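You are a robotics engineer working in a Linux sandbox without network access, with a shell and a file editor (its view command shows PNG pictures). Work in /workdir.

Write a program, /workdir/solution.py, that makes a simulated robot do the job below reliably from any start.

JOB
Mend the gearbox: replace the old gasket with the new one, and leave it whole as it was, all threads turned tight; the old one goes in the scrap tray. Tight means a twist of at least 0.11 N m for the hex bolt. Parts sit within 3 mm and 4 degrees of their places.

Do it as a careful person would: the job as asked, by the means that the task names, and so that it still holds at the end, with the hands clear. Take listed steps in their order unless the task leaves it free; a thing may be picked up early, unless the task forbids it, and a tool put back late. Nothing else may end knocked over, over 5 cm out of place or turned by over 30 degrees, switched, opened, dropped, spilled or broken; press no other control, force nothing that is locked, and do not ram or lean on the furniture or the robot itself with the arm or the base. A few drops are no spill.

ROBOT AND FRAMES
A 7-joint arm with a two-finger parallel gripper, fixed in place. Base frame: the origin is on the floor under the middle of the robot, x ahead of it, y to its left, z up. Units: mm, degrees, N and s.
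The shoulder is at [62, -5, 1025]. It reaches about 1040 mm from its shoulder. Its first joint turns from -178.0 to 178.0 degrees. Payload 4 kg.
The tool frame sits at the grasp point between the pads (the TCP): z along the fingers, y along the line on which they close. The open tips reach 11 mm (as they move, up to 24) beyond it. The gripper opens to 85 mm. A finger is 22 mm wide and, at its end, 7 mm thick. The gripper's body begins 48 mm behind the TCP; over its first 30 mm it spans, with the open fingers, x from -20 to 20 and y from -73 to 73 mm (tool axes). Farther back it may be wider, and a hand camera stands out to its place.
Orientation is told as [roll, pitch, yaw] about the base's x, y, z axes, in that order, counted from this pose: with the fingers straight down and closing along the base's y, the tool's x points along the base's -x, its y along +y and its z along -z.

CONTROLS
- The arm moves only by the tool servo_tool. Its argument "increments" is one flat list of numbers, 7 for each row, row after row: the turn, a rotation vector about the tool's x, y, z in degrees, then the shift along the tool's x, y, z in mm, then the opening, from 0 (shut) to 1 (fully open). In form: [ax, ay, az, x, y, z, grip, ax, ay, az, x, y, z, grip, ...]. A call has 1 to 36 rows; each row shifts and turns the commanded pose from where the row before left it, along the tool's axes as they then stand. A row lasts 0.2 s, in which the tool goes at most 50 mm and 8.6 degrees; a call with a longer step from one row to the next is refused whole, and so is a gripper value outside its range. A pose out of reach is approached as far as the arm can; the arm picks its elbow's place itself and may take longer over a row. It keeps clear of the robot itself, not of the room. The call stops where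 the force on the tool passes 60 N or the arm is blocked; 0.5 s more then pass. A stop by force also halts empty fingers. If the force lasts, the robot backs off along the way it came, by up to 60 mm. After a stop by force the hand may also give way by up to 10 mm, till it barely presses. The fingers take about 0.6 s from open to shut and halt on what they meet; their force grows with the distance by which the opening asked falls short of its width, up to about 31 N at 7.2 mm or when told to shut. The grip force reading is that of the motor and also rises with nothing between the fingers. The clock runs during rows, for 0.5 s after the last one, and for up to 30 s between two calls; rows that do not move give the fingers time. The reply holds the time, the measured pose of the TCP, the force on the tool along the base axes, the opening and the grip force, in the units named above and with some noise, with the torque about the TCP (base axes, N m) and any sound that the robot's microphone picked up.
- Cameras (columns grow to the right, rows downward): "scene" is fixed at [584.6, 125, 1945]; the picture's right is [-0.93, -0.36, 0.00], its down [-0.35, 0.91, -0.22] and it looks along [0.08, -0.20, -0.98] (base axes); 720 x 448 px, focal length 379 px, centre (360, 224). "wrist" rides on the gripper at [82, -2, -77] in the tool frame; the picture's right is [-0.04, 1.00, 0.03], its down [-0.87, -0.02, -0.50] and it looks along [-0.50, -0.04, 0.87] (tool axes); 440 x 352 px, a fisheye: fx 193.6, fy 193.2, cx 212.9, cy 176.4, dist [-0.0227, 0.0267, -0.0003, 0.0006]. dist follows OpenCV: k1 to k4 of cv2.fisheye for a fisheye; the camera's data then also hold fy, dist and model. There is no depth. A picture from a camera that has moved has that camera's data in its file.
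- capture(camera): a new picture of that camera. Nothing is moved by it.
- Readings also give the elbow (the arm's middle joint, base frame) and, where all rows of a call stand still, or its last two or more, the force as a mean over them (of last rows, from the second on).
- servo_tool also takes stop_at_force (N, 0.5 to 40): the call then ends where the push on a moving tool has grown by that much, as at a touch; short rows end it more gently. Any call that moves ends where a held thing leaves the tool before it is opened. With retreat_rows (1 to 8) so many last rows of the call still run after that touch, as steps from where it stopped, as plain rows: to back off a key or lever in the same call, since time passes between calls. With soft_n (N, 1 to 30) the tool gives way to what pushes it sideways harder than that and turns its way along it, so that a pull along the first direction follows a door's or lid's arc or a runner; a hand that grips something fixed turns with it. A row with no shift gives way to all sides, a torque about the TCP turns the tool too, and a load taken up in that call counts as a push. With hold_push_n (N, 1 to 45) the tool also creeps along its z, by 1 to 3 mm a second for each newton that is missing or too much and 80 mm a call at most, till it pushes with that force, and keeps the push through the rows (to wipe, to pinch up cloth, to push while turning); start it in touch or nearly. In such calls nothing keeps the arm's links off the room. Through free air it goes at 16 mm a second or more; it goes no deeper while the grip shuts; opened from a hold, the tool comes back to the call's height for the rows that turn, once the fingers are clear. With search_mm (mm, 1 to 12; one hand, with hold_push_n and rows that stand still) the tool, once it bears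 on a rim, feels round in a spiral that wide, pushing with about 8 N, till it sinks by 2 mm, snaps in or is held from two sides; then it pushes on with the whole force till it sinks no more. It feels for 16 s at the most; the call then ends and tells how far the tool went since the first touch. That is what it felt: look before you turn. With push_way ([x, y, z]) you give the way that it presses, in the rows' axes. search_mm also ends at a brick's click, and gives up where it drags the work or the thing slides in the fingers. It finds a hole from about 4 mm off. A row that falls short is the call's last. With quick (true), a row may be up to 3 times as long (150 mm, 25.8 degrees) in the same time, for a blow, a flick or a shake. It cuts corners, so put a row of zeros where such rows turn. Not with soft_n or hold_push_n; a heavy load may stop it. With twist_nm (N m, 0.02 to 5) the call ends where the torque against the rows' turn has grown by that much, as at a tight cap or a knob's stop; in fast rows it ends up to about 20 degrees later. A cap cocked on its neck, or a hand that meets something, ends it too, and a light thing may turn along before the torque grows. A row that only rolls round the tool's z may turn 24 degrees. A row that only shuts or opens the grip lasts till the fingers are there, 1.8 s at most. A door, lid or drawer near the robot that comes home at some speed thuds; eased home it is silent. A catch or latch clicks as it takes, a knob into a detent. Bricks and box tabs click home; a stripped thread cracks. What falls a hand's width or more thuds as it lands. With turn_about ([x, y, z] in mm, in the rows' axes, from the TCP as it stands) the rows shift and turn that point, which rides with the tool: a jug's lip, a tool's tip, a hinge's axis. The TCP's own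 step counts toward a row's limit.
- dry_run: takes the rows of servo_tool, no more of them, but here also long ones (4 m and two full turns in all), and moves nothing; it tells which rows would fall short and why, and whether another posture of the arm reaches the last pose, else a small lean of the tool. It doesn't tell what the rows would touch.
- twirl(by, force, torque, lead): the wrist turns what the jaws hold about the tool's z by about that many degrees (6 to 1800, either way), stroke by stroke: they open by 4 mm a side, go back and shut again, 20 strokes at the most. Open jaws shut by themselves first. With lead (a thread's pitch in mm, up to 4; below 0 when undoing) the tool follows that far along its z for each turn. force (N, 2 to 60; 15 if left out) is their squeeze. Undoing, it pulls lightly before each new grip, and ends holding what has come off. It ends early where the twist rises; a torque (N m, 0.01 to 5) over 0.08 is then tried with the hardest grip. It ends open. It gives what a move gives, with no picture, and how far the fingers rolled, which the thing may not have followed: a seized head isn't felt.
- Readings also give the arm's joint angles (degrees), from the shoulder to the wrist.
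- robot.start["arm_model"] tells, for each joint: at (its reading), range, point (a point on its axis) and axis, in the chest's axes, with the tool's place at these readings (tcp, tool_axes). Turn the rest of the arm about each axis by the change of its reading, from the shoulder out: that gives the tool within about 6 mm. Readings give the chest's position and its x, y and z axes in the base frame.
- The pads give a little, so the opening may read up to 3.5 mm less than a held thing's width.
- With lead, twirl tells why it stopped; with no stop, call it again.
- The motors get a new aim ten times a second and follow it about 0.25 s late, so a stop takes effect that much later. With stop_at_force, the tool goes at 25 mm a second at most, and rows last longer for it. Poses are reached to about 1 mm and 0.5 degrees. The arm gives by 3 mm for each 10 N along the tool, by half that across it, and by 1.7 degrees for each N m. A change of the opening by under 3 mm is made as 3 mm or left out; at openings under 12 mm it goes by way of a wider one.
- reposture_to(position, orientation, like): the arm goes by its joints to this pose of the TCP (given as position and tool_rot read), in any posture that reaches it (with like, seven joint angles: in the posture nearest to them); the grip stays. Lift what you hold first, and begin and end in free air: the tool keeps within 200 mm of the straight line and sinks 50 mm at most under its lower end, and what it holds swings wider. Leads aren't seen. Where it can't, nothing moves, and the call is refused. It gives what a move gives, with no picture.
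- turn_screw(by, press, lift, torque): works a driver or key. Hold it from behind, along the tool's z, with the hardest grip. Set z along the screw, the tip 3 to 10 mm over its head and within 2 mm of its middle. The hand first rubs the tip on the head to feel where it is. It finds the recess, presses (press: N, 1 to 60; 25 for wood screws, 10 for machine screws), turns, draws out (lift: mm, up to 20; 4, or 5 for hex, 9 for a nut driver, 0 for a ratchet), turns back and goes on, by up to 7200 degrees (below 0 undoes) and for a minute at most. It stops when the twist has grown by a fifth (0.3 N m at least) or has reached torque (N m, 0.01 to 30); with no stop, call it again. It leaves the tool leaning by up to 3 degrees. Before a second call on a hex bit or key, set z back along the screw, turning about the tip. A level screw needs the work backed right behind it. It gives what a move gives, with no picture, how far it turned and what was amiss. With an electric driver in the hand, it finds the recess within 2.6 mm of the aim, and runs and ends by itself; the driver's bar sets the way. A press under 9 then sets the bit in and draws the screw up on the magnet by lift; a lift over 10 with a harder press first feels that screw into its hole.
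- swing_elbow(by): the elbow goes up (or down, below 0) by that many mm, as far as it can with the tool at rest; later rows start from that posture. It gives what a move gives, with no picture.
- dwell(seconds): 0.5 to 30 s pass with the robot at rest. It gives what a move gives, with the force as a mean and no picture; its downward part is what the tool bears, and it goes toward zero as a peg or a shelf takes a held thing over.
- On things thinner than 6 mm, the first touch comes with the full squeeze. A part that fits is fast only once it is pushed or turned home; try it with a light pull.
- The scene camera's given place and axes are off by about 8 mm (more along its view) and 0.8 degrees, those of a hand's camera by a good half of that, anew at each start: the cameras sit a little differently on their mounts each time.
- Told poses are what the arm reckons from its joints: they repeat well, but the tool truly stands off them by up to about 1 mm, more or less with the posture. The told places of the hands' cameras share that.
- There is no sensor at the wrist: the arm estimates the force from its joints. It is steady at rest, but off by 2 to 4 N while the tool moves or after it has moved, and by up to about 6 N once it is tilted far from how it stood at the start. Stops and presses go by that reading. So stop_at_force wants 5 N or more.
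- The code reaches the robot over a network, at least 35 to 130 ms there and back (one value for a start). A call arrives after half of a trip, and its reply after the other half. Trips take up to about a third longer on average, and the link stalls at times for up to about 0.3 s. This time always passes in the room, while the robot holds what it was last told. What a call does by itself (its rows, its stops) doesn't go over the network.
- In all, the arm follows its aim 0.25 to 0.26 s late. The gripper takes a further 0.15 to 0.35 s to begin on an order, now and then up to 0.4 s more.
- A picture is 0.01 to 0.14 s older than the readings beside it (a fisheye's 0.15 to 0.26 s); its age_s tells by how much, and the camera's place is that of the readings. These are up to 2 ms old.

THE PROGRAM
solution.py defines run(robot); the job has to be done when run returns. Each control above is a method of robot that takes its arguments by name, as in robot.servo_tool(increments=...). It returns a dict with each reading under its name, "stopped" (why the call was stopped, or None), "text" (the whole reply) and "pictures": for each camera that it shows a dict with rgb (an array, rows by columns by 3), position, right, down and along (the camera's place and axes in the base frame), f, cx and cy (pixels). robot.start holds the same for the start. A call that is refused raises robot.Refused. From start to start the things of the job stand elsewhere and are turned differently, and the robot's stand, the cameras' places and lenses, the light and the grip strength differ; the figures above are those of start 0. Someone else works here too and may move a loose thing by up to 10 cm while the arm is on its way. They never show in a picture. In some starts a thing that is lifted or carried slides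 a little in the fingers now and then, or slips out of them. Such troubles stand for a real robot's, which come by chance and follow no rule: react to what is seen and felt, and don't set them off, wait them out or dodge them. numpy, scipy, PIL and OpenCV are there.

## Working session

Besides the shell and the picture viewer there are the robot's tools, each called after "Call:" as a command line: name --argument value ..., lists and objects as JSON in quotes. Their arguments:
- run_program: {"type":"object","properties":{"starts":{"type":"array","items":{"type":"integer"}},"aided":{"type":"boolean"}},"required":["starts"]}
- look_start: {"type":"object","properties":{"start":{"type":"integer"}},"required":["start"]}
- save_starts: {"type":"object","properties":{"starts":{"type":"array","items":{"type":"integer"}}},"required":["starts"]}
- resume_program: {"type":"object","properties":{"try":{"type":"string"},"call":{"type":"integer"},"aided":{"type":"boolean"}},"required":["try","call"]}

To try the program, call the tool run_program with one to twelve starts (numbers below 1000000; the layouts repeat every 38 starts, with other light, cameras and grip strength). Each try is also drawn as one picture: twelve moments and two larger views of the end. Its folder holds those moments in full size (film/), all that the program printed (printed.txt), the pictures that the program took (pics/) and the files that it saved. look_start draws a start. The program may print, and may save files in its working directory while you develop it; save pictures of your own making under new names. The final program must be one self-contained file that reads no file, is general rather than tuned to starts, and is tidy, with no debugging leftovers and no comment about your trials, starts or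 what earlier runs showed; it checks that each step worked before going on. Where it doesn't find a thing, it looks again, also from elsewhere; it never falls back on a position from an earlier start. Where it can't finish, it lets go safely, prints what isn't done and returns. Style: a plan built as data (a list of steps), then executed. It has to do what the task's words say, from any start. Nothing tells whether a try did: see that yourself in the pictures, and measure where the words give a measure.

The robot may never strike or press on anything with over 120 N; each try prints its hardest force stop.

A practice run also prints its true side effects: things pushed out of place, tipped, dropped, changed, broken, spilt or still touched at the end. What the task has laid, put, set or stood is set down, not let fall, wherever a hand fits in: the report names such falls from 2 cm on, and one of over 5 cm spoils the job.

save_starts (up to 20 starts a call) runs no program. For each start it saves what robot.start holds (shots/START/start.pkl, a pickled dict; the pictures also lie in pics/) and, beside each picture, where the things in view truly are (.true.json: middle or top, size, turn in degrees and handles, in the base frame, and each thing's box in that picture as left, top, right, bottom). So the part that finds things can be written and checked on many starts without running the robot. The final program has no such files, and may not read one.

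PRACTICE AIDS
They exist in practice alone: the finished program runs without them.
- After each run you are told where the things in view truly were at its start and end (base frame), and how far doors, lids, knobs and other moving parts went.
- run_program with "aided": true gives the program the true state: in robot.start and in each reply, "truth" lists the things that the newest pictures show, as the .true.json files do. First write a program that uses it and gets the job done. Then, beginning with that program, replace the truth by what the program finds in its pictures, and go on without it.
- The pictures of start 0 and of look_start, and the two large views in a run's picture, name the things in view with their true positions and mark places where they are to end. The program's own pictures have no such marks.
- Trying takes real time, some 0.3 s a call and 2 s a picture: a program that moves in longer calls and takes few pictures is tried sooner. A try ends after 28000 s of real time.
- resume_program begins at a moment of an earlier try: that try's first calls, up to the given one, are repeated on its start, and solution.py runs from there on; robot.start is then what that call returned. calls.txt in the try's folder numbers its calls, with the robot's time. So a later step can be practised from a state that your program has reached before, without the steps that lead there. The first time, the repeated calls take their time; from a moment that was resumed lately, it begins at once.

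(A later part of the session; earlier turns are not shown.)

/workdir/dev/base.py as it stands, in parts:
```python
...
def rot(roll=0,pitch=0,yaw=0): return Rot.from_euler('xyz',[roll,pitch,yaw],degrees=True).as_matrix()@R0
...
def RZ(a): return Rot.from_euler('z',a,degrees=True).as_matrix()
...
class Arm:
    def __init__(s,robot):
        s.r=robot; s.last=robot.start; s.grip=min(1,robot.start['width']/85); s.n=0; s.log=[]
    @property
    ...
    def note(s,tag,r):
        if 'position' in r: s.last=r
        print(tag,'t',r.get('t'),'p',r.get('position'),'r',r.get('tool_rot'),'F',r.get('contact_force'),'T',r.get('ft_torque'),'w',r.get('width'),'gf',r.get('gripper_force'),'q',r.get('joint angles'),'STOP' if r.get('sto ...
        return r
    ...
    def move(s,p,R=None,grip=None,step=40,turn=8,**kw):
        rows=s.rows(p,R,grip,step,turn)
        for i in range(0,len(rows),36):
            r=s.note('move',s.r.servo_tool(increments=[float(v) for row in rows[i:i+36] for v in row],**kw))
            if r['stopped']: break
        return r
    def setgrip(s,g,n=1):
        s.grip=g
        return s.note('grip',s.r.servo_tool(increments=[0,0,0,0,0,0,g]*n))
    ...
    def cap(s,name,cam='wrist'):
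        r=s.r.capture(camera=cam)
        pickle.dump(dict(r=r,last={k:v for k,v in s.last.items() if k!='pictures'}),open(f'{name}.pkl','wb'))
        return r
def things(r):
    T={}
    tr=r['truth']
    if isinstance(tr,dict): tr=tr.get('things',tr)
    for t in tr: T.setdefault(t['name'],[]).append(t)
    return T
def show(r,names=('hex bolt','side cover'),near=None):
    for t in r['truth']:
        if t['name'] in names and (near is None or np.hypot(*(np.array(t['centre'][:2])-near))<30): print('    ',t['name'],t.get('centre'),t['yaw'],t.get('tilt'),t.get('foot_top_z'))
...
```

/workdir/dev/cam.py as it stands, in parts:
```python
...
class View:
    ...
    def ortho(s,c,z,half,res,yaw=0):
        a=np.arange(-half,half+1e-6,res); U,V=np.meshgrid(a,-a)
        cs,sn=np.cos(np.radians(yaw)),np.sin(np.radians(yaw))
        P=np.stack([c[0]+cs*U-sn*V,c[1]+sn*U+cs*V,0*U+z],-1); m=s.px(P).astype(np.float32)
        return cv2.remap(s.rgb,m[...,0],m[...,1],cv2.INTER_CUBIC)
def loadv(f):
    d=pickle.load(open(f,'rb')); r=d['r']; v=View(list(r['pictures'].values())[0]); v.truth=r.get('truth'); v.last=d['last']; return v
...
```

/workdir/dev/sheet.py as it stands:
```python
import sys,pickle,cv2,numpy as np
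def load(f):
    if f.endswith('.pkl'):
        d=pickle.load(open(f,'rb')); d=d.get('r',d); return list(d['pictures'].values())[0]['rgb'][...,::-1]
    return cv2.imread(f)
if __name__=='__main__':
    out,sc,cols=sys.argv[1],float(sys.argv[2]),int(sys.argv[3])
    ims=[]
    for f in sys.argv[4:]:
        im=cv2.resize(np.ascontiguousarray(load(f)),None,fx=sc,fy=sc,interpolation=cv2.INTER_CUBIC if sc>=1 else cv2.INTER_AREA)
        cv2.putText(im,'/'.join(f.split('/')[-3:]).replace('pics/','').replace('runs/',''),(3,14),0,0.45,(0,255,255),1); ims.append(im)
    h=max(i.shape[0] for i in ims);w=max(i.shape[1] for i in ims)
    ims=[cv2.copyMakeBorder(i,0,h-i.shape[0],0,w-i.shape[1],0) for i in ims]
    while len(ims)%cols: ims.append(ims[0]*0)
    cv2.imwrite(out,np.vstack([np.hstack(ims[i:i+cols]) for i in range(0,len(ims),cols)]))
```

```bash
cd /workdir/runs/; cd $(ls | tail -1); cut -c1-100 printed.txt | head -19; cd /workdir; cat > tmp/m.py <<'E'
import sys; sys.path.insert(0,'dev')
from cam import *
V={n:loadv(f'runs/004_start0/{n}.pkl') for n in 'g0 g1 g2 g3 b0 n0 n1 n2'.split()}
ims=[V[n].ortho([635,-43],z,100,0.3,-85) for n,z in (('g0',884),('g3',884))]
cv2.imwrite('tmp/a.png',np.hstack(ims)[...,::-1])
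E
python3 tmp/m.py
```

```text
repost t 7.7 p [449.8, 0.1, 1099.9] r [-0.2, -0.1, 180.0] F [0.3, 2.2, -0.7] T [-0.25, 0.23, -0.05] 
move t 9.3 p [600.4, -40.7, 1000.5] r [0.1, 0.1, 180.0] F [-2.1, 1.2, -1.3] T [-0.25, -0.2, -0.04] w
fw t 10.3 p [641.0, -81.1, 960.5] r [0.1, 0.0, 179.9] F [0.6, 2.0, -0.9] T [-0.3, 0.06, -0.07] w 30.
bk t 13.1 p [600.4, -40.5, 1000.4] r [0.2, 0.1, 179.9] F [-0.1, 0.7, -1.4] T [-0.03, -0.06, -0.05] w
fw t 14.1 p [640.8, -81.0, 960.8] r [0.1, 0.1, 179.9] F [0.7, 1.8, 0.2] T [-0.27, 0.17, -0.1] w 30.0
bk t 16.9 p [600.5, -40.5, 1000.4] r [0.2, 0.1, 179.9] F [0.9, -0.4, -0.4] T [0.19, 0.12, -0.18] w 3
fw t 17.8 p [640.6, -81.0, 960.9] r [0.1, 0.1, 179.9] F [-0.1, 1.6, -0.9] T [-0.33, 0.06, -0.08] w 3
bk t 20.6 p [600.6, -40.9, 1000.8] r [0.2, 0.1, 179.9] F [0.1, -1.0, -1.2] T [0.14, -0.08, -0.23] w 
fw t 21.6 p [640.6, -81.0, 961.2] r [0.1, 0.1, 179.9] F [-1.3, 2.8, -0.9] T [-0.45, -0.12, -0.05] w 
bk t 24.3 p [600.7, -40.4, 1000.7] r [0.2, 0.1, 179.9] F [-0.3, 0.6, -1.0] T [-0.08, -0.09, -0.01] w
fw t 25.3 p [640.8, -81.2, 961.0] r [0.1, 0.1, 179.9] F [-0.8, 0.4, -0.9] T [-0.07, 0.03, 0.03] w 30
bk t 28.1 p [600.2, -40.7, 1000.4] r [0.2, 0.1, 179.9] F [0.7, 2.5, 0.2] T [-0.29, 0.16, -0.15] w 30
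fw t 29.1 p [641.1, -80.3, 960.8] r [0.1, 0.1, 179.9] F [-1.6, 0.9, 0.3] T [-0.09, -0.24, -0.04] w 3
bk t 31.8 p [600.4, -40.2, 1000.1] r [0.2, 0.1, 179.9] F [0.6, 0.6, -1.7] T [-0.04, 0.07, -0.13] w 3
fw t 32.9 p [640.8, -81.1, 960.0] r [0.2, 0.1, 179.9] F [-1.0, 2.0, -1.1] T [-0.27, -0.11, -0.12] w 
bk t 35.7 p [600.7, -40.2, 1000.6] r [0.2, 0.1, 179.9] F [0.1, 0.8, -2.0] T [-0.02, 0.01, -0.08] w 3
fw t 36.7 p [641.0, -81.0, 961.2] r [0.1, 0.1, 179.9] F [1.1, 0.7, -0.5] T [-0.04, 0.2, 0.07] w 30.0
bk t 39.4 p [600.2, -40.2, 1000.3] r [0.2, 0.1, 179.9] F [0.3, -0.7, -1.2] T [0.19, 0.12, -0.12] w 3
move t 43.8 p [668.0, 24.2, 936.6] r [0.1, 0.0, 35.0] F [0.1, 0.2, 0.8] T [-0.05, 0.17, 0.0] w 25.2 
```

View /workdir/tmp/a.png

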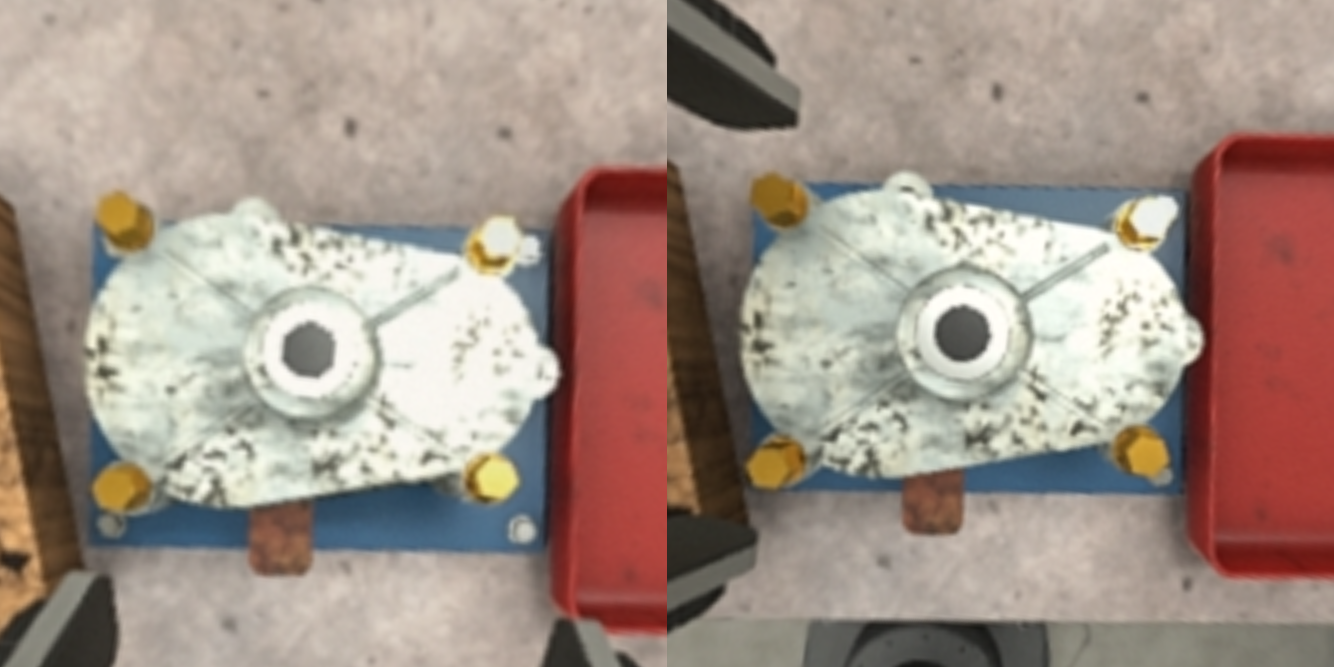

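```bash
cd /workdir && cat > dev/ex5.py <<'E'
def look(a,name,target,yaw,pitch,dist):
    R=RZ(yaw)@rot(0,pitch,0)
    along=R@np.array([-0.5,-0.04,0.87]); up=-R@np.array([-0.87,-0.02,-0.5])
    d=along*np.cos(0.2)+up*np.sin(0.2)
    cam=np.array(target)-d*dist
    p=cam-R@np.array([82,-2,-77])
    a.move(p,R); a.setgrip(a.grip)
    return a.cap(name)
def run(robot):
    a=Arm(robot); a.note('z',robot.dwell(seconds=0.5)); a.grip=.8
    R=rot(0,0,185)
    a.note('tiny',robot.servo_tool(increments=[0,0,0,0,0,.04,.8]*36))
    a.note('tiny',robot.servo_tool(increments=[0,0,0,0,0,.14,.8]*36))
    a.move([633,-37,900],R,step=10)
    a.setgrip(0); show(a.cap('c0'))
    a.move([633,-37,915],R,step=3); show(a.cap('c1'))
    a.move([633,-37,950],R,step=10); show(a.cap('c2'))
    a.move([765,-37,950],R,step=20)
    a.move([765,-37,870],R,step=20); show(a.cap('c3'))
    a.move([765,-37,835],R,step=2,stop_at_force=8); show(a.cap('c4'))
    a.setgrip(.8)
    a.move([765,-37,950],R,step=20); show(a.cap('c5'))
    a.setgrip(1)
    c=[635,-43,850]
    look(a,'h0',c,180,25,170)
    look(a,'h1',c,180,-15,150)
    a.move([570,-30,920],R,grip=.45)
    show(a.cap('h2'),['old gasket'])
E
sed -i "s/s.r=robot; s.last=robot.start; s.grip=min(1,robot.start\['width'\]\/85)/s.r=robot; s.last=robot.start; s.grip=min(1,robot.start.get('width',85)\/85)/" dev/base.py
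cat dev/base.py dev/ex5.py > solution.py
```

```text
(no output)
```

Call:
resume_program --try "008_start0" --call 101 --aided true

```text
start 0: the program ran to its end; ended at 511 s after 27 calls; force stops 0; side effects: none; picture: runs/009_start0/film.png
truly, at the start (base frame, mm): new gasket middle [578.0, 279.0, 813.0], turned 80.0 degrees; side cover middle [635.0, -43.0, 871.0], turned -85.0 degrees; hex bolt middle [673.0, -93.0, 863.0], turned -85.0 degrees; hex bolt middle [599.0, -99.0, 864.0], turned 83.0 degrees; old gasket middle [623.0, -44.0, 850.0], turned -85.0 degrees; scrap top [643.0, -245.0, 800.0], turned -85.0 degrees; gasket rest middle [574.0, 281.0, 804.0], turned -94.0 degrees; bolt block middle [608.0, 93.0, 816.0], turned 109.0 degrees
truly, at the end (base frame, mm): new gasket middle [578.0, 279.0, 813.0], turned 80.0 degrees; side cover middle [765.0, -42.0, 821.0], turned -85.0 degrees; hex bolt middle [715.0, 17.0, 817.0], turned -24.0 degrees; hex bolt middle [729.0, -99.0, 817.0], turned -30.0 degrees; old gasket middle [752.0, -43.0, 801.0], turned -85.0 degrees; scrap top [643.0, -245.0, 800.0], turned -85.0 degrees; bolt block middle [608.0, 93.0, 816.0], turned 109.0 degrees; scrap tray middle [643.0, -245.0, 811.0], turned -85.0 degrees; gasket rest middle [574.0, 281.0, 804.0], turned -94.0 degrees
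truly, parts that move: fuel tap turns from 0 (shut) to 60 (open) degrees: 0.1 at the start, 0.1 to 0.1 on the way, 0.1 at the end; choke lever turns from 0 (shut) to 45 (open) degrees: -0 at the start, -0 to -0 on the way, -0 at the end; throttle lever turns from 0 (shut) to 30 (open) degrees: 0 at the start, 0 to 0 on the way, 0 at the end
00.0, 24.0, 832.0] 154.0 0 [811.0, 853.0]
     hex bolt [716.0, 18.0, 832.0] -24.0 0 [811.0, 853.0]
     hex bolt [804.0, -92.0, 832.0] 152.0 0 [811.0, 853.0]
     hex bolt [731.0, -98.0, 832.0] -30.0 0 [811.0, 853.0]
move t 496.1 p [764.6, -37.1, 850.6] r [0.1, -0.3, -174.9] F [0.2, 0.5, -2.1] T [-0.1, 0.04, 0.07] w 40.0 gf 30.3 q [-1.2, 68.8, 10.1, 24.1, -9.3, 87.7, 10.5] STOP stopped in row 13: the force on the tool changed by as much as was asked; the commanded pose now lies on the row's line, as far along as the tool got []
     side cover [765.0, -42.0, 821.0] -85.0 4 [798.0, 845.0]
     hex bolt [798.0, 24.0, 817.0] 154.0 0 [796.0, 838.0]
     hex bolt [715.0, 17.0, 817.0] -25.0 0 [796.0, 838.0]
     hex bolt [802.0, -93.0, 817.0] 152.0 0 [796.0, 838.0]
     hex bolt [729.0, -99.0, 817.0] -30.0 0 [796.0, 838.0]
grip t 497.3 p [764.7, -37.1, 850.9] r [0.1, -0.3, -174.9] F [-0.1, 0.3, -0.8] T [-0.1, 0.06, 0.05] w 68.4 gf 0.1 q [-1.2, 68.9, 10.1, 24.0, -9.3, 87.7, 10.5]   []
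move t 499.6 p [763.1, -36.9, 930.8] r [0.2, 0.2, -174.8] F [1.1, 1.1, -0.6] T [-0.26, 0.16, -0.13] w 68.4 gf 0.1 q [-2.9, 72.3, 10.0, 1.1, -9.8, 106.4, 8.4]   []
     side cover [765.0, -42.0, 821.0] -85.0 4 [797.0, 846.0]
     hex bolt [798.0, 24.0, 817.0] 154.0 0 [796.0, 838.0]
     hex bolt [715.0, 17.0, 817.0] -24.0 3 [796.0, 838.0]
     hex bolt [802.0, -93.0, 817.0] 152.0 0 [796.0, 838.0]
     hex bolt [729.0, -99.0, 817.0] -30.0 0 [796.0, 838.0]
grip t 501.0 p [763.1, -36.9, 930.8] r [0.2, 0.2, -174.8] F [1.1, 1.2, -0.7] T [-0.28, 0.17, -0.12] w 85.2 gf 0.1 q [-2.9, 72.3, 10.0, 1.1, -9.8, 106.3, 8.4]   []
move t 504.8 p [574.3, -50.1, 914.1] r [0.1, 24.9, -180.0] F [0.1, 2.2, -1.9] T [-0.46, -0.15, -0.22] w 85.2 gf 0.0 q [-2.1, 22.4, 7.3, 111.7, -16.5, 22.1, 22.3]   []
grip t 506.4 p [573.6, -50.7, 915.2] r [0.1, 24.9, 180.0] F [0.7, 1.2, -2.0] T [-0.26, -0.18, -0.15] w 85.2 gf 0.1 q [-2.1, 22.3, 7.3, 111.8, -16.5, 22.2, 22.3]   []
move t 508.3 p [618.5, -50.6, 922.5] r [-0.2, -15.2, 179.9] F [-0.8, 1.9, -1.1] T [-0.24, 0.06, -0.03] w 85.2 gf 0.1 q [-1.9, 52.2, 7.7, 49.1, -4.3, 94.1, 7.5]   []
grip t 509.1 p [618.6, -50.3, 922.2] r [-0.2, -15.1, 179.9] F [-0.4, 1.6, -0.5] T [-0.21, 0.06, -0.03] w 85.2 gf 0.1 q [-1.9, 52.2, 7.7, 49.2, -4.4, 93.9, 7.6]   []
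move t 510.8 p [570.4, -30.0, 920.2] r [0.1, 0.1, -174.8] F [0.8, 2.3, -0.9] T [-0.28, 0.28, -0.1] w 38.8 gf 0.1 q [0.0, 33.4, 5.7, 84.4, -3.4, 62.3, 11.5]   []
     old gasket [752.0, -43.0, 801.0] -85.0 4 [795.0, 807.0]
```

```bash
cd /workdir/runs/; cd $(ls | tail -1); pwd; cut -c1-130 printed.txt | head -22;  python3 ../../dev/sheet.py ../../tmp/a.png 2 2 c2.pkl c5.pkl h0.pkl h1.pkl
```

```text
/workdir/runs/009_start0
z t 466.7 p [632.8, -36.9, 944.6] r [0.0, 0.1, -175.1] F [0.2, 1.5, -1.6] T [-0.21, 0.03, -0.15] w 68.4 gf 0.0 q [-0.7, 40.3, 6.2,
tiny t 474.5 p [632.8, -36.9, 944.6] r [0.0, 0.1, -175.1] F [0.1, 1.4, -1.6] T [-0.24, 0.02, -0.14] w 68.4 gf 0.0 q [-0.7, 40.3, 6
tiny t 482.3 p [632.5, -36.6, 940.7] r [0.0, 0.1, -175.1] F [0.2, 2.6, -0.5] T [-0.32, 0.02, 0.11] w 68.4 gf 0.1 q [-0.7, 40.5, 6.
move t 483.8 p [633.4, -37.2, 899.7] r [0.0, 0.0, -175.1] F [-0.4, 0.6, 1.7] T [0.03, -0.01, -0.11] w 68.4 gf 0.1 q [0.1, 42.8, 7.
grip t 485.5 p [633.5, -37.4, 900.0] r [0.0, 0.1, -175.0] F [-0.2, 0.6, 1.8] T [-0.14, 0.05, -0.11] w 40.0 gf 30.8 q [0.1, 42.7, 7
     side cover [635.0, -42.0, 871.0] -85.0 0 [851.0, 891.0]
     hex bolt [668.0, 24.0, 870.0] 154.0 0 [849.0, 890.0]
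     hex bolt [585.0, 17.0, 870.0] -24.0 0 [849.0, 890.0]
     hex bolt [673.0, -93.0, 870.0] 152.0 0 [849.0, 890.0]
     hex bolt [600.0, -99.0, 870.0] -30.0 0 [849.0, 890.0]
move t 487.3 p [632.9, -36.9, 914.9] r [0.0, 0.0, -175.0] F [1.3, 0.9, -6.5] T [-0.21, 0.2, -0.25] w 40.0 gf 30.3 q [0.1, 41.8, 7.
     side cover [634.0, -42.0, 886.0] -85.0 0 [865.0, 906.0]
     hex bolt [668.0, 24.0, 878.0] 154.0 0 [857.0, 899.0]
     hex bolt [584.0, 17.0, 878.0] -24.0 0 [857.0, 898.0]
     hex bolt [672.0, -92.0, 878.0] 152.0 0 [857.0, 899.0]
     hex bolt [599.0, -99.0, 878.0] -30.0 0 [857.0, 898.0]
move t 488.8 p [633.1, -36.7, 950.8] r [0.0, 0.0, -175.0] F [1.6, 2.0, -5.7] T [-0.27, 0.28, -0.15] w 40.0 gf 30.3 q [0.1, 40.1, 7
     side cover [634.0, -42.0, 921.0] -85.0 0 [901.0, 942.0]
     hex bolt [668.0, 24.0, 914.0] 154.0 0 [893.0, 935.0]
     hex bolt [585.0, 17.0, 913.0] -24.0 0 [893.0, 934.0]
     hex bolt [673.0, -92.0, 914.0] 152.0 0 [893.0, 935.0]
     hex bolt [599.0, -98.0, 914.0] -30.0 0 [893.0, 934.0]
```

View /workdir/tmp/a.png

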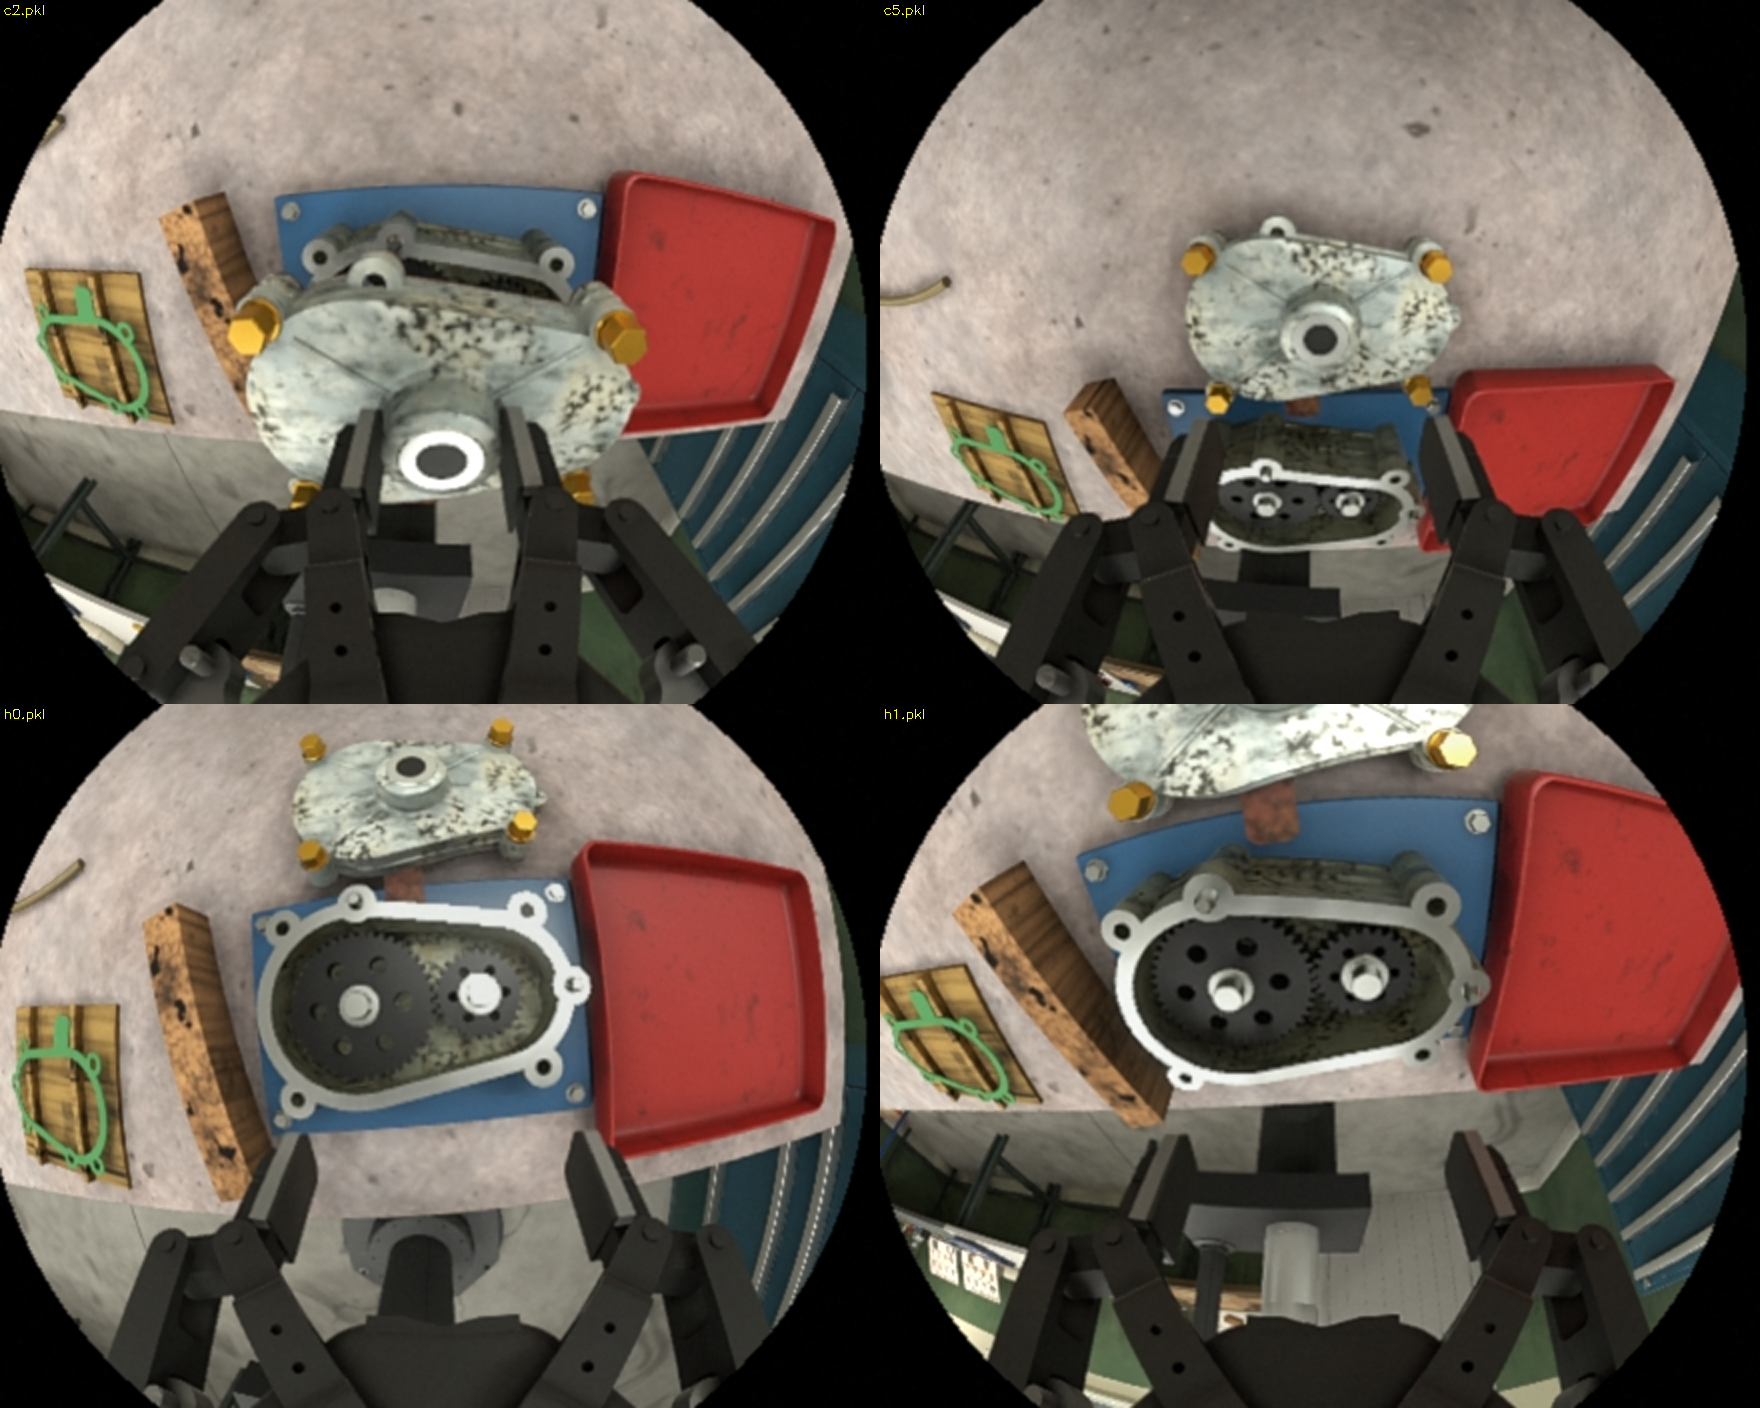

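```bash
cd /workdir; cat > tmp/m.py <<'E'
import sys; sys.path.insert(0,'dev')
from cam import *
for n in 'c0 c1 c2 c3 c4 c5'.split():
    v=loadv(f'runs/009_start0/{n}.pkl')
    print(n,[(t['name'],t['centre'],t['tilt'],t['foot_top_z']) for t in v.truth if t['name'] in('old gasket','side cover')])
V={n:loadv(f'runs/009_start0/{n}.pkl') for n in 'c1 c2 c3 h1'.split()}
cr=[cv2.resize(V[n].rgb[60:210,105:335],None,fx=4,fy=4,interpolation=cv2.INTER_CUBIC) for n in V]
cv2.imwrite('tmp/b.png',np.vstack([np.hstack(cr[:2]),np.hstack(cr[2:])])[...,::-1])
E
python3 tmp/m.py; cat runs/009_start0/calls.txt | tail -28
```

```text
c0 [('side cover', [635.0, -42.0, 871.0], 0, [851.0, 891.0]), ('old gasket', [623.0, -43.0, 850.0], 0, [849.0, 851.0])]
c1 [('side cover', [634.0, -42.0, 886.0], 0, [865.0, 906.0]), ('old gasket', [623.0, -43.0, 865.0], 0, [864.0, 866.0])]
c2 [('side cover', [634.0, -42.0, 921.0], 0, [901.0, 942.0]), ('old gasket', [623.0, -43.0, 901.0], 0, [900.0, 902.0])]
c3 [('side cover', [766.0, -41.0, 840.0], 0, [819.0, 860.0]), ('old gasket', [754.0, -42.0, 819.0], 0, [818.0, 820.0])]
c4 [('side cover', [765.0, -42.0, 821.0], 4, [798.0, 845.0]), ('old gasket', [752.0, -43.0, 801.0], 4, [796.0, 806.0])]
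c5 [('side cover', [765.0, -42.0, 821.0], 4, [797.0, 846.0]), ('old gasket', [752.0, -43.0, 801.0], 4, [795.0, 807.0])]
101 465.6 s capture
102 466.7 s dwell
103 474.5 s servo_tool
104 482.3 s servo_tool
105 483.8 s servo_tool
106 485.5 s servo_tool
107 485.6 s capture
108 487.3 s servo_tool
109 487.4 s capture
110 488.8 s servo_tool
111 488.8 s capture
112 491.2 s servo_tool
113 492.8 s servo_tool
114 492.9 s capture
115 496.1 s servo_tool
116 496.1 s capture
117 497.3 s servo_tool
118 499.6 s servo_tool
119 499.6 s capture
120 501.0 s servo_tool
121 504.8 s servo_tool
122 506.4 s servo_tool
123 506.4 s capture
124 508.3 s servo_tool
125 509.1 s servo_tool
126 509.1 s capture
127 510.8 s servo_tool
128 510.9 s capture
```

View /workdir/tmp/b.png

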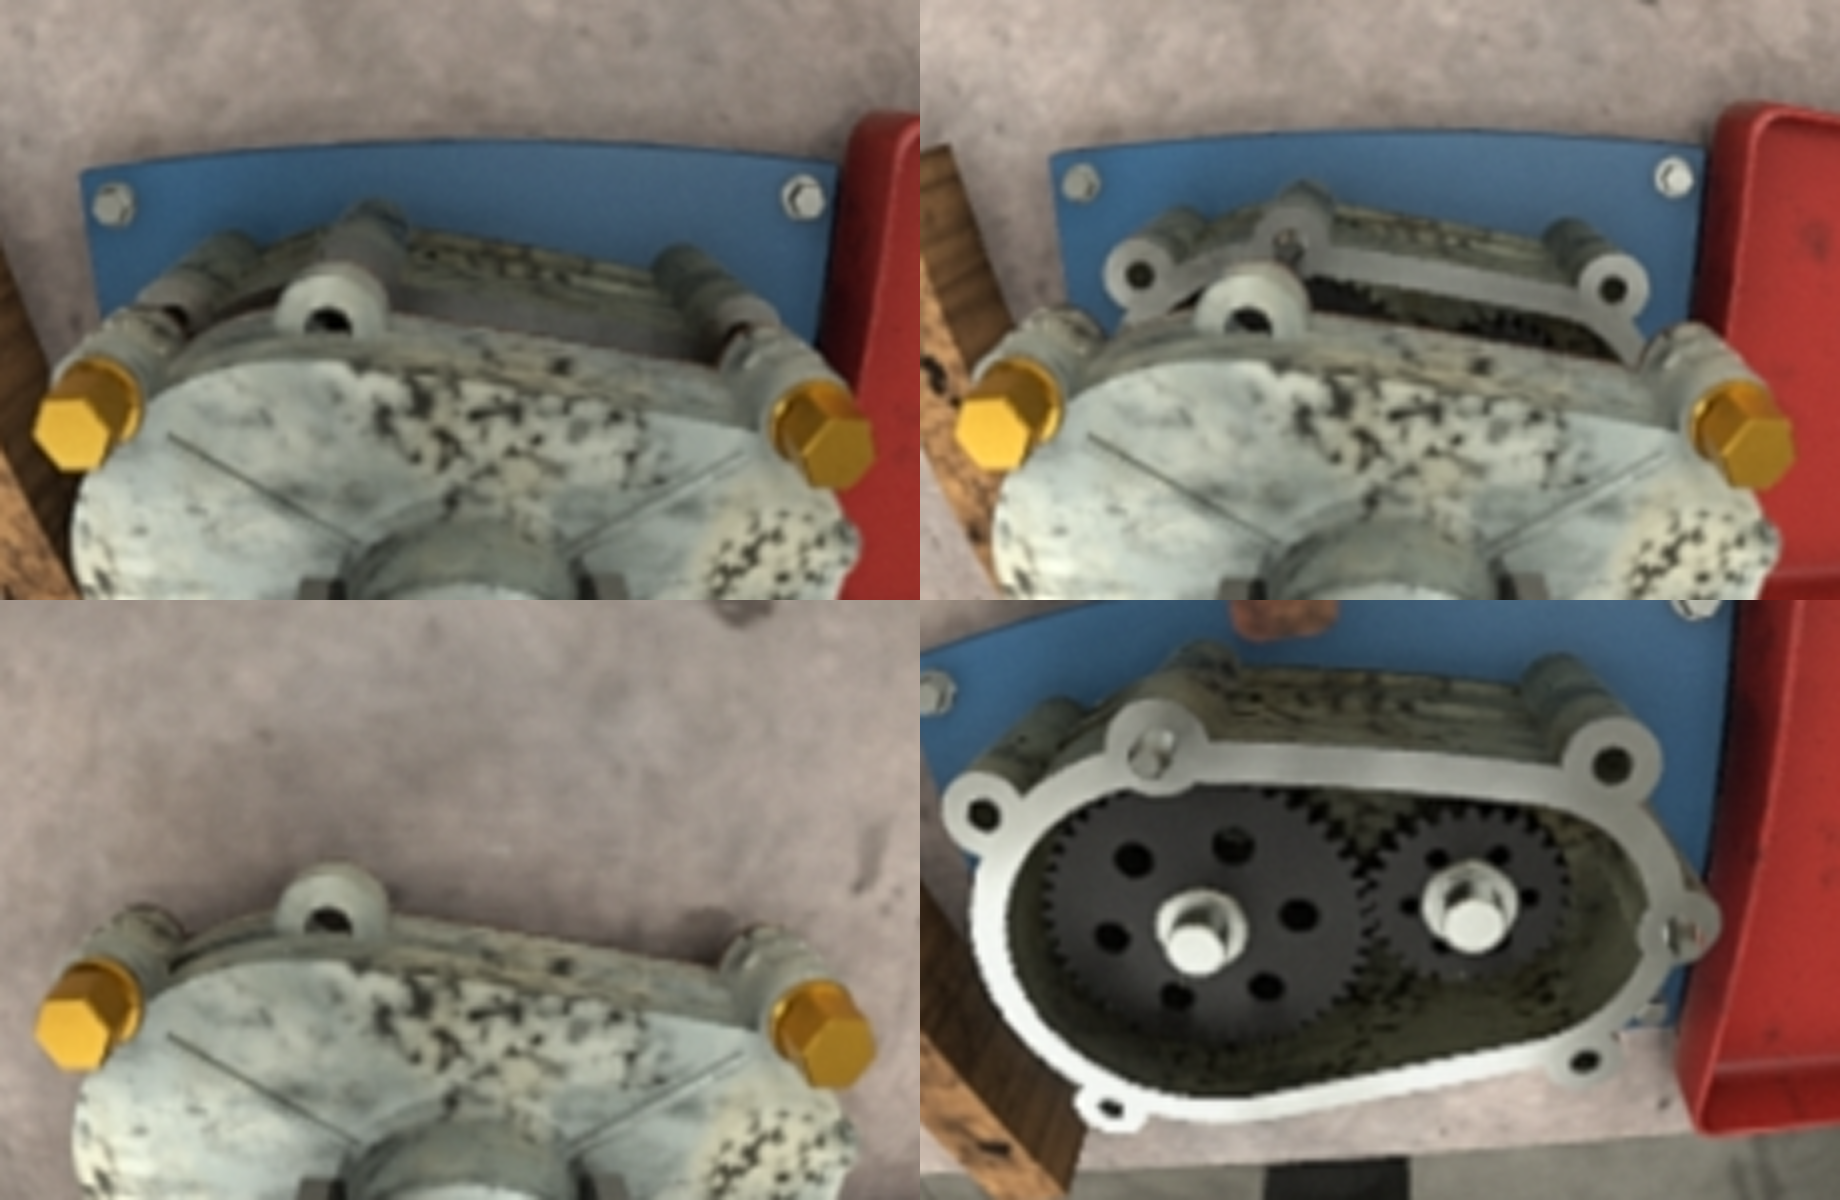

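```bash
cd /workdir && sed -i "s/,'q',r.get('joint angles'),'STOP' if r.get('stopped') else '',r.get('stopped') or '', list(r.get('pictures',{})))/,(r.get('stopped') or '')[:70],r.get('sound') or '')/" dev/base.py && sed -n '/^def look/,/^def run/p' dev/ex5.py | head -n -1 >> dev/base.py && cat > dev/ex6.py <<'E'
def run(robot):
    a=Arm(robot); a.note('z',robot.dwell(seconds=0.5)); a.grip=.3
    R=rot(0,0,155)
    for i,(x,y) in enumerate([(668,24),(585,17),(673,-93),(599.5,-99)]):
        a.move([x,y,945],R,grip=.3)
        a.move([x,y,905],R,step=15)
        a.setgrip(0)
        a.move([x,y,960],R,step=15)
        q=[600+30*i,-245+40*(i%2)]
        a.move([*q,960],R)
        a.move([*q,870],R)
        a.move([*q,850],R,step=2,stop_at_force=5)
        a.setgrip(.3)
        a.move([*q,945],R)
    show(a.cap('b'))
    R=rot(0,0,185)
    a.move([633,-37,945],R,grip=.8)
    a.move([633,-37,900],R,step=10)
    a.setgrip(0); show(a.cap('c0'),['side cover','old gasket'])
    for k in range(6):
        a.note('up',robot.servo_tool(increments=[0,0,0,0,0,-2,0]))
    show(a.cap('c1'),['side cover','old gasket'])
    a.move([633,-37,950],R,step=10); show(a.cap('c2'),['side cover','old gasket'])
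E
cat dev/base.py dev/ex6.py > solution.py
```

```text
(no output)
```

Call:
resume_program --try "008_start0" --call 101 --aided true

```text
start 0: the program ran to its end; ended at 533 s after 51 calls; force stops 0; side effects: gc cover is still touched; picture: runs/010_start0/film.png
truly, at the start (base frame, mm): new gasket middle [578.0, 279.0, 813.0], turned 80.0 degrees; side cover middle [635.0, -43.0, 871.0], turned -85.0 degrees; hex bolt middle [673.0, -93.0, 863.0], turned -85.0 degrees; hex bolt middle [599.0, -99.0, 864.0], turned 83.0 degrees; old gasket middle [623.0, -44.0, 850.0], turned -85.0 degrees; scrap top [643.0, -245.0, 800.0], turned -85.0 degrees; gasket rest middle [574.0, 281.0, 804.0], turned -94.0 degrees; bolt block middle [608.0, 93.0, 816.0], turned 109.0 degrees
truly, at the end (base frame, mm): new gasket middle [578.0, 279.0, 813.0], turned 80.0 degrees; side cover middle [634.0, -42.0, 921.0], turned -85.0 degrees; hex bolt middle [599.0, -245.0, 821.0], turned 156.0 degrees; hex bolt middle [628.0, -205.0, 821.0], turned -24.0 degrees; hex bolt middle [659.0, -245.0, 821.0], turned 154.0 degrees; hex bolt middle [689.0, -205.0, 821.0], turned -23.0 degrees; old gasket middle [623.0, -44.0, 850.0], turned -85.0 degrees; scrap top [643.0, -245.0, 800.0], turned -85.0 degrees; bolt block middle [608.0, 93.0, 816.0], turned 109.0 degrees; scrap tray middle [643.0, -245.0, 811.0], turned -85.0 degrees; gasket rest middle [574.0, 281.0, 804.0], turned -94.0 degrees
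truly, parts that move: fuel tap turns from 0 (shut) to 60 (open) degrees: 0.1 at the start, 0.1 to 0.1 on the way, 0.1 at the end; choke lever turns from 0 (shut) to 45 (open) degrees: -0 at the start, -0 to -0 on the way, -0 at the end; throttle lever turns from 0 (shut) to 30 (open) degrees: 0 at the start, 0 to 0 on the way, 0 at the end
w 12.4 gf 31.0  
move t 515.8 p [690.2, -205.0, 960.5] r [-0.2, 0.0, 154.8] F [0.4, 2.1, -1.2] T [-0.28, 0.16, -0.09] w 12.4 gf 31.2  
move t 516.9 p [690.0, -204.6, 869.5] r [-0.1, 0.2, 155.3] F [0.0, 0.8, -1.0] T [-0.1, 0.0, -0.02] w 12.4 gf 30.4  
move t 519.4 p [689.5, -204.6, 856.6] r [0.3, -0.3, 155.3] F [-0.2, 0.4, 0.6] T [-0.09, 0.01, -0.02] w 12.4 gf 30.9 stopped in row 10: the force on the tool changed by as much as was ask 
grip t 520.6 p [689.5, -204.5, 856.6] r [0.3, -0.3, 155.3] F [0.1, 0.3, -0.1] T [-0.1, 0.0, -0.02] w 25.2 gf 0.1  
move t 521.9 p [689.6, -205.4, 945.1] r [0.0, 0.0, 154.8] F [-1.6, 0.2, 0.6] T [-0.1, -0.06, -0.02] w 25.2 gf 0.1  
     side cover [635.0, -43.0, 871.0] -85.0 0 [851.0, 891.0]
     hex bolt [599.0, -245.0, 821.0] 156.0 0 [800.0, 842.0]
     hex bolt [628.0, -205.0, 821.0] -24.0 0 [800.0, 842.0]
     hex bolt [659.0, -245.0, 821.0] 154.0 0 [800.0, 842.0]
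     hex bolt [689.0, -205.0, 821.0] -23.0 0 [800.0, 842.0]
move t 523.6 p [633.7, -36.7, 945.1] r [0.4, 0.1, -174.9] F [1.7, 0.3, -1.8] T [-0.02, 0.32, -0.05] w 68.0 gf 0.1  
move t 525.9 p [633.3, -35.9, 900.8] r [-0.4, 0.2, -175.1] F [0.6, 0.2, -2.0] T [-0.16, 0.16, -0.02] w 68.0 gf 0.1  
grip t 527.0 p [633.8, -37.8, 900.8] r [-0.2, 0.3, -175.0] F [2.1, -2.4, -1.9] T [-0.02, 0.12, 0.06] w 40.0 gf 30.9  
     side cover [635.0, -43.0, 871.0] -85.0 0 [851.0, 891.0]
     old gasket [623.0, -44.0, 850.0] -85.0 0 [849.0, 851.0]
up t 527.9 p [633.8, -37.7, 901.0] r [0.0, 0.3, -175.0] F [2.5, -2.2, -4.1] T [-0.18, 0.04, 0.07] w 40.0 gf 31.1  
up t 528.6 p [633.0, -37.5, 902.4] r [-0.2, 0.3, -175.1] F [1.6, -1.7, -5.9] T [-0.03, 0.11, -0.04] w 40.0 gf 30.8  
up t 529.4 p [633.3, -36.0, 906.2] r [-0.1, 0.3, -175.1] F [1.2, 0.8, -4.6] T [-0.36, 0.2, -0.24] w 40.0 gf 30.1  
up t 530.2 p [633.2, -36.2, 907.2] r [-0.3, 0.2, -175.1] F [0.9, 1.8, -5.2] T [-0.12, 0.18, -0.18] w 40.0 gf 30.4  
up t 531.0 p [633.1, -36.2, 909.5] r [-0.3, 0.3, -175.2] F [0.8, 1.8, -5.2] T [-0.23, 0.1, -0.21] w 40.0 gf 31.1  
up t 531.7 p [633.2, -36.0, 911.9] r [-0.3, 0.3, -175.2] F [1.6, 0.7, -5.3] T [-0.14, 0.3, -0.16] w 40.0 gf 30.9  
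     side cover [634.0, -41.0, 883.0] -85.0 1 [862.0, 903.0]
     old gasket [623.0, -44.0, 850.0] -85.0 0 [849.0, 851.0]
move t 533.2 p [632.7, -37.2, 951.0] r [-0.1, -0.3, -175.2] F [0.2, -0.1, -4.3] T [0.03, 0.01, -0.12] w 40.0 gf 30.9  
     side cover [634.0, -42.0, 921.0] -85.0 0 [900.0, 942.0]
     old gasket [623.0, -44.0, 850.0] -85.0 0 [849.0, 851.0]
```

```bash
cd /workdir && cat > dev/ex7.py <<'E'
def gframe(t):
    y=np.radians(t['yaw']); u=np.array([np.cos(y),np.sin(y)]); v=np.array([-u[1],u[0]])
    o=np.array(t['centre'][:2])-5.5*u+8.3*v
    return lambda a,b:o+a*u+b*v
def run(robot):
    a=Arm(robot); a.note('z',robot.dwell(seconds=0.5)); a.grip=0
    R=rot(0,0,185); G=['old gasket']; N=['new gasket']
    a.move([690,200,950],R); a.move([715,215,870],R); a.move([715,215,835],R,step=2,stop_at_force=8); a.setgrip(.8); a.move([710,210,920],R)
    a.move([568.8,-33.2,920],R,grip=.45); a.move([568.8,-33.2,868],R,step=15); a.setgrip(0); show(a.cap('o0'),G)
    a.move([568.8,-33.2,882],R,step=3); show(a.cap('o1'),G)
    a.move([568.8,-33.2,920],R,step=10); show(a.cap('o2'),G)
    robot.dwell(seconds=10); show(a.cap('o3'),G)
    a.move([588,-235,920],R); a.move([588,-235,840],R); a.move([588,-235,815],R,step=2,stop_at_force=6); show(a.cap('o4'),G)
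    a.setgrip(.45); a.move([588,-235,880],R); r=a.cap('o5'); show(r,G)
    # pinch off the tray floor
    q=gframe(things(r)['old gasket'][0])(-10,-62)
    a.move([*q,835],R,grip=.36); a.move([*q,815],R,step=1,stop_at_force=6); a.setgrip(0); a.move([*q,850],R,step=5);show(a.cap('o6'),G)
    a.move([*q,815],R,step=2,stop_at_force=6); a.setgrip(.45); a.move([*q,950],R)
    # band of the new gasket
    a.move([540,280,950],R); r=a.cap('n0'); t=things(r)['new gasket'][0]
    q=gframe(t)(12,38.5); R=rot(0,0,t['yaw']-10.5)
    a.move([*q,880],R,grip=.3); a.move([*q,832],R,step=10); a.setgrip(0); show(a.cap('n1'),N)
    a.move([*q,880],R,step=10); show(a.cap('n2'),N); robot.dwell(seconds=10); show(a.cap('n3'),N)
    R2=RZ(170)@R; a.move([*q,880],R2); show(a.cap('n4'),N)
E
cat dev/base.py dev/ex7.py > solution.py; tail -1 runs/010_start0/calls.txt
```

```text
152 533.2 s capture
```

Call:
resume_program --try "010_start0" --call 152 --aided true

```text
start 0: the program ran to its end; ended at 612 s after 43 calls; force stops 0; side effects: gc gasket is still touched; picture: runs/011_start0/film.png
truly, at the start (base frame, mm): new gasket middle [578.0, 279.0, 813.0], turned 80.0 degrees; side cover middle [635.0, -43.0, 871.0], turned -85.0 degrees; hex bolt middle [673.0, -93.0, 863.0], turned -85.0 degrees; hex bolt middle [599.0, -99.0, 864.0], turned 83.0 degrees; old gasket middle [623.0, -44.0, 850.0], turned -85.0 degrees; scrap top [643.0, -245.0, 800.0], turned -85.0 degrees; gasket rest middle [574.0, 281.0, 804.0], turned -94.0 degrees; bolt block middle [608.0, 93.0, 816.0], turned 109.0 degrees
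truly, at the end (base frame, mm): new gasket middle [490.0, 316.0, 862.0], turned -111.0 degrees; side cover middle [717.0, 210.0, 816.0], turned -85.0 degrees; hex bolt middle [597.0, -209.0, 807.0], turned -157.0 degrees; hex bolt middle [688.0, -181.0, 807.0], turned 63.0 degrees; old gasket middle [641.0, -249.0, 811.0], turned -85.0 degrees; scrap top [643.0, -245.0, 800.0], turned -85.0 degrees; gasket rest middle [574.0, 281.0, 804.0], turned -94.0 degrees; bolt block middle [608.0, 93.0, 816.0], turned 109.0 degrees; fuel tap middle [926.0, 318.0, 960.0], turned to 0.1 degrees (shut 0.0, open 60.0); choke lever middle [926.0, 318.0, 988.0], turned to -0.0 degrees (shut 0.0, open 45.0); fuel hose middle [870.0, 513.0, 801.0]
truly, parts that move: fuel tap turns from 0 (shut) to 60 (open) degrees: 0.1 at the start, 0.1 to 0.1 on the way, 0.1 at the end; choke lever turns from 0 (shut) to 45 (open) degrees: -0 at the start, -0 to -0 on the way, -0 at the end; throttle lever turns from 0 (shut) to 30 (open) degrees: 0 at the start, 0 to 0 on the way, 0 at the end
gf 30.3  
move t 567.0 p [588.6, -236.5, 834.0] r [0.1, -0.1, -175.0] F [0.6, 0.7, 0.0] T [-0.1, 0.28, 0.06] w 22.8 gf 30.6 stopped in row 6: the force on the tool changed by as much as was aske 
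     old gasket [642.0, -249.0, 828.0] -84.0 15 [803.0, 852.0]
grip t 568.2 p [588.4, -236.2, 834.0] r [0.1, -0.1, -175.0] F [1.8, -0.2, -1.3] T [0.02, 0.32, -0.04] w 38.0 gf 0.1  
move t 569.2 p [587.3, -234.7, 879.4] r [0.1, -0.1, -175.0] F [1.4, 2.0, -1.3] T [-0.13, 0.22, -0.12] w 38.0 gf 0.1  
     old gasket [641.0, -248.0, 811.0] -84.0 7 [798.0, 824.0]
move t 570.7 p [586.1, -238.0, 835.2] r [0.0, 0.2, -174.9] F [0.4, 0.7, 0.3] T [-0.15, 0.1, -0.01] w 31.2 gf 0.1  
move t 574.3 p [586.7, -238.6, 826.0] r [0.0, 0.2, -174.9] F [-0.6, 0.4, 0.0] T [0.01, -0.13, -0.05] w 31.2 gf 0.1 stopped in row 15: the force on the tool changed by as much as was ask 
grip t 575.4 p [586.7, -238.5, 826.1] r [0.0, 0.2, -174.9] F [-0.7, 0.7, -0.3] T [0.02, -0.15, -0.03] w 22.4 gf 30.6  
move t 577.1 p [586.1, -237.9, 850.4] r [0.0, 0.2, -174.9] F [0.7, 1.2, -1.1] T [-0.18, 0.14, -0.23] w 22.4 gf 30.8  
     old gasket [641.0, -248.0, 835.0] -85.0 7 [822.0, 848.0]
move t 580.8 p [586.4, -238.2, 826.2] r [-0.1, 0.4, -175.4] F [0.5, 1.5, 2.1] T [-0.2, 0.05, -0.1] w 22.4 gf 31.5 stopped in row 15: the force on the tool changed by as much as was ask 
grip t 582.0 p [586.3, -238.1, 826.0] r [0.1, -0.1, -175.4] F [1.0, 1.8, 0.4] T [-0.24, 0.15, -0.09] w 38.0 gf 0.1  
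move t 583.5 p [585.7, -238.4, 950.3] r [-0.3, 0.0, -174.9] F [-0.1, 1.8, 0.1] T [-0.2, 0.07, 0.0] w 38.0 gf 0.1  
move t 586.9 p [540.3, 281.1, 948.4] r [0.4, 0.0, -175.0] F [0.4, 0.2, 1.0] T [0.05, 0.12, -0.01] w 38.0 gf 0.0  
move t 590.5 p [533.5, 293.1, 880.3] r [0.2, -0.3, 69.3] F [1.4, 1.4, 0.2] T [-0.24, 0.29, -0.03] w 26.0 gf 0.1  
move t 592.1 p [532.4, 293.9, 830.6] r [0.0, 0.1, 69.4] F [1.7, 0.5, -0.1] T [-0.07, 0.22, 0.0] w 26.0 gf 0.1  
grip t 593.3 p [532.4, 293.9, 830.8] r [0.0, 0.1, 69.4] F [1.7, 0.7, 0.2] T [-0.09, 0.21, 0.0] w 7.6 gf 30.7  
     new gasket [579.0, 278.0, 813.0] 80.0 0 [812.0, 814.0]
move t 595.1 p [532.8, 293.6, 880.4] r [0.0, 0.0, 69.9] F [0.4, 3.1, -1.4] T [-0.42, 0.07, -0.18] w 7.6 gf 30.6  
     new gasket [579.0, 278.0, 862.0] 80.0 0 [861.0, 863.0]
     new gasket [579.0, 278.0, 862.0] 80.0 0 [861.0, 863.0]
move t 611.5 p [532.5, 293.9, 879.9] r [-0.1, 0.0, -120.8] F [0.4, 2.1, -0.9] T [-0.26, 0.21, -0.02] w 7.2 gf 30.3  
     new gasket [490.0, 316.0, 862.0] -111.0 0 [861.0, 863.0]
```

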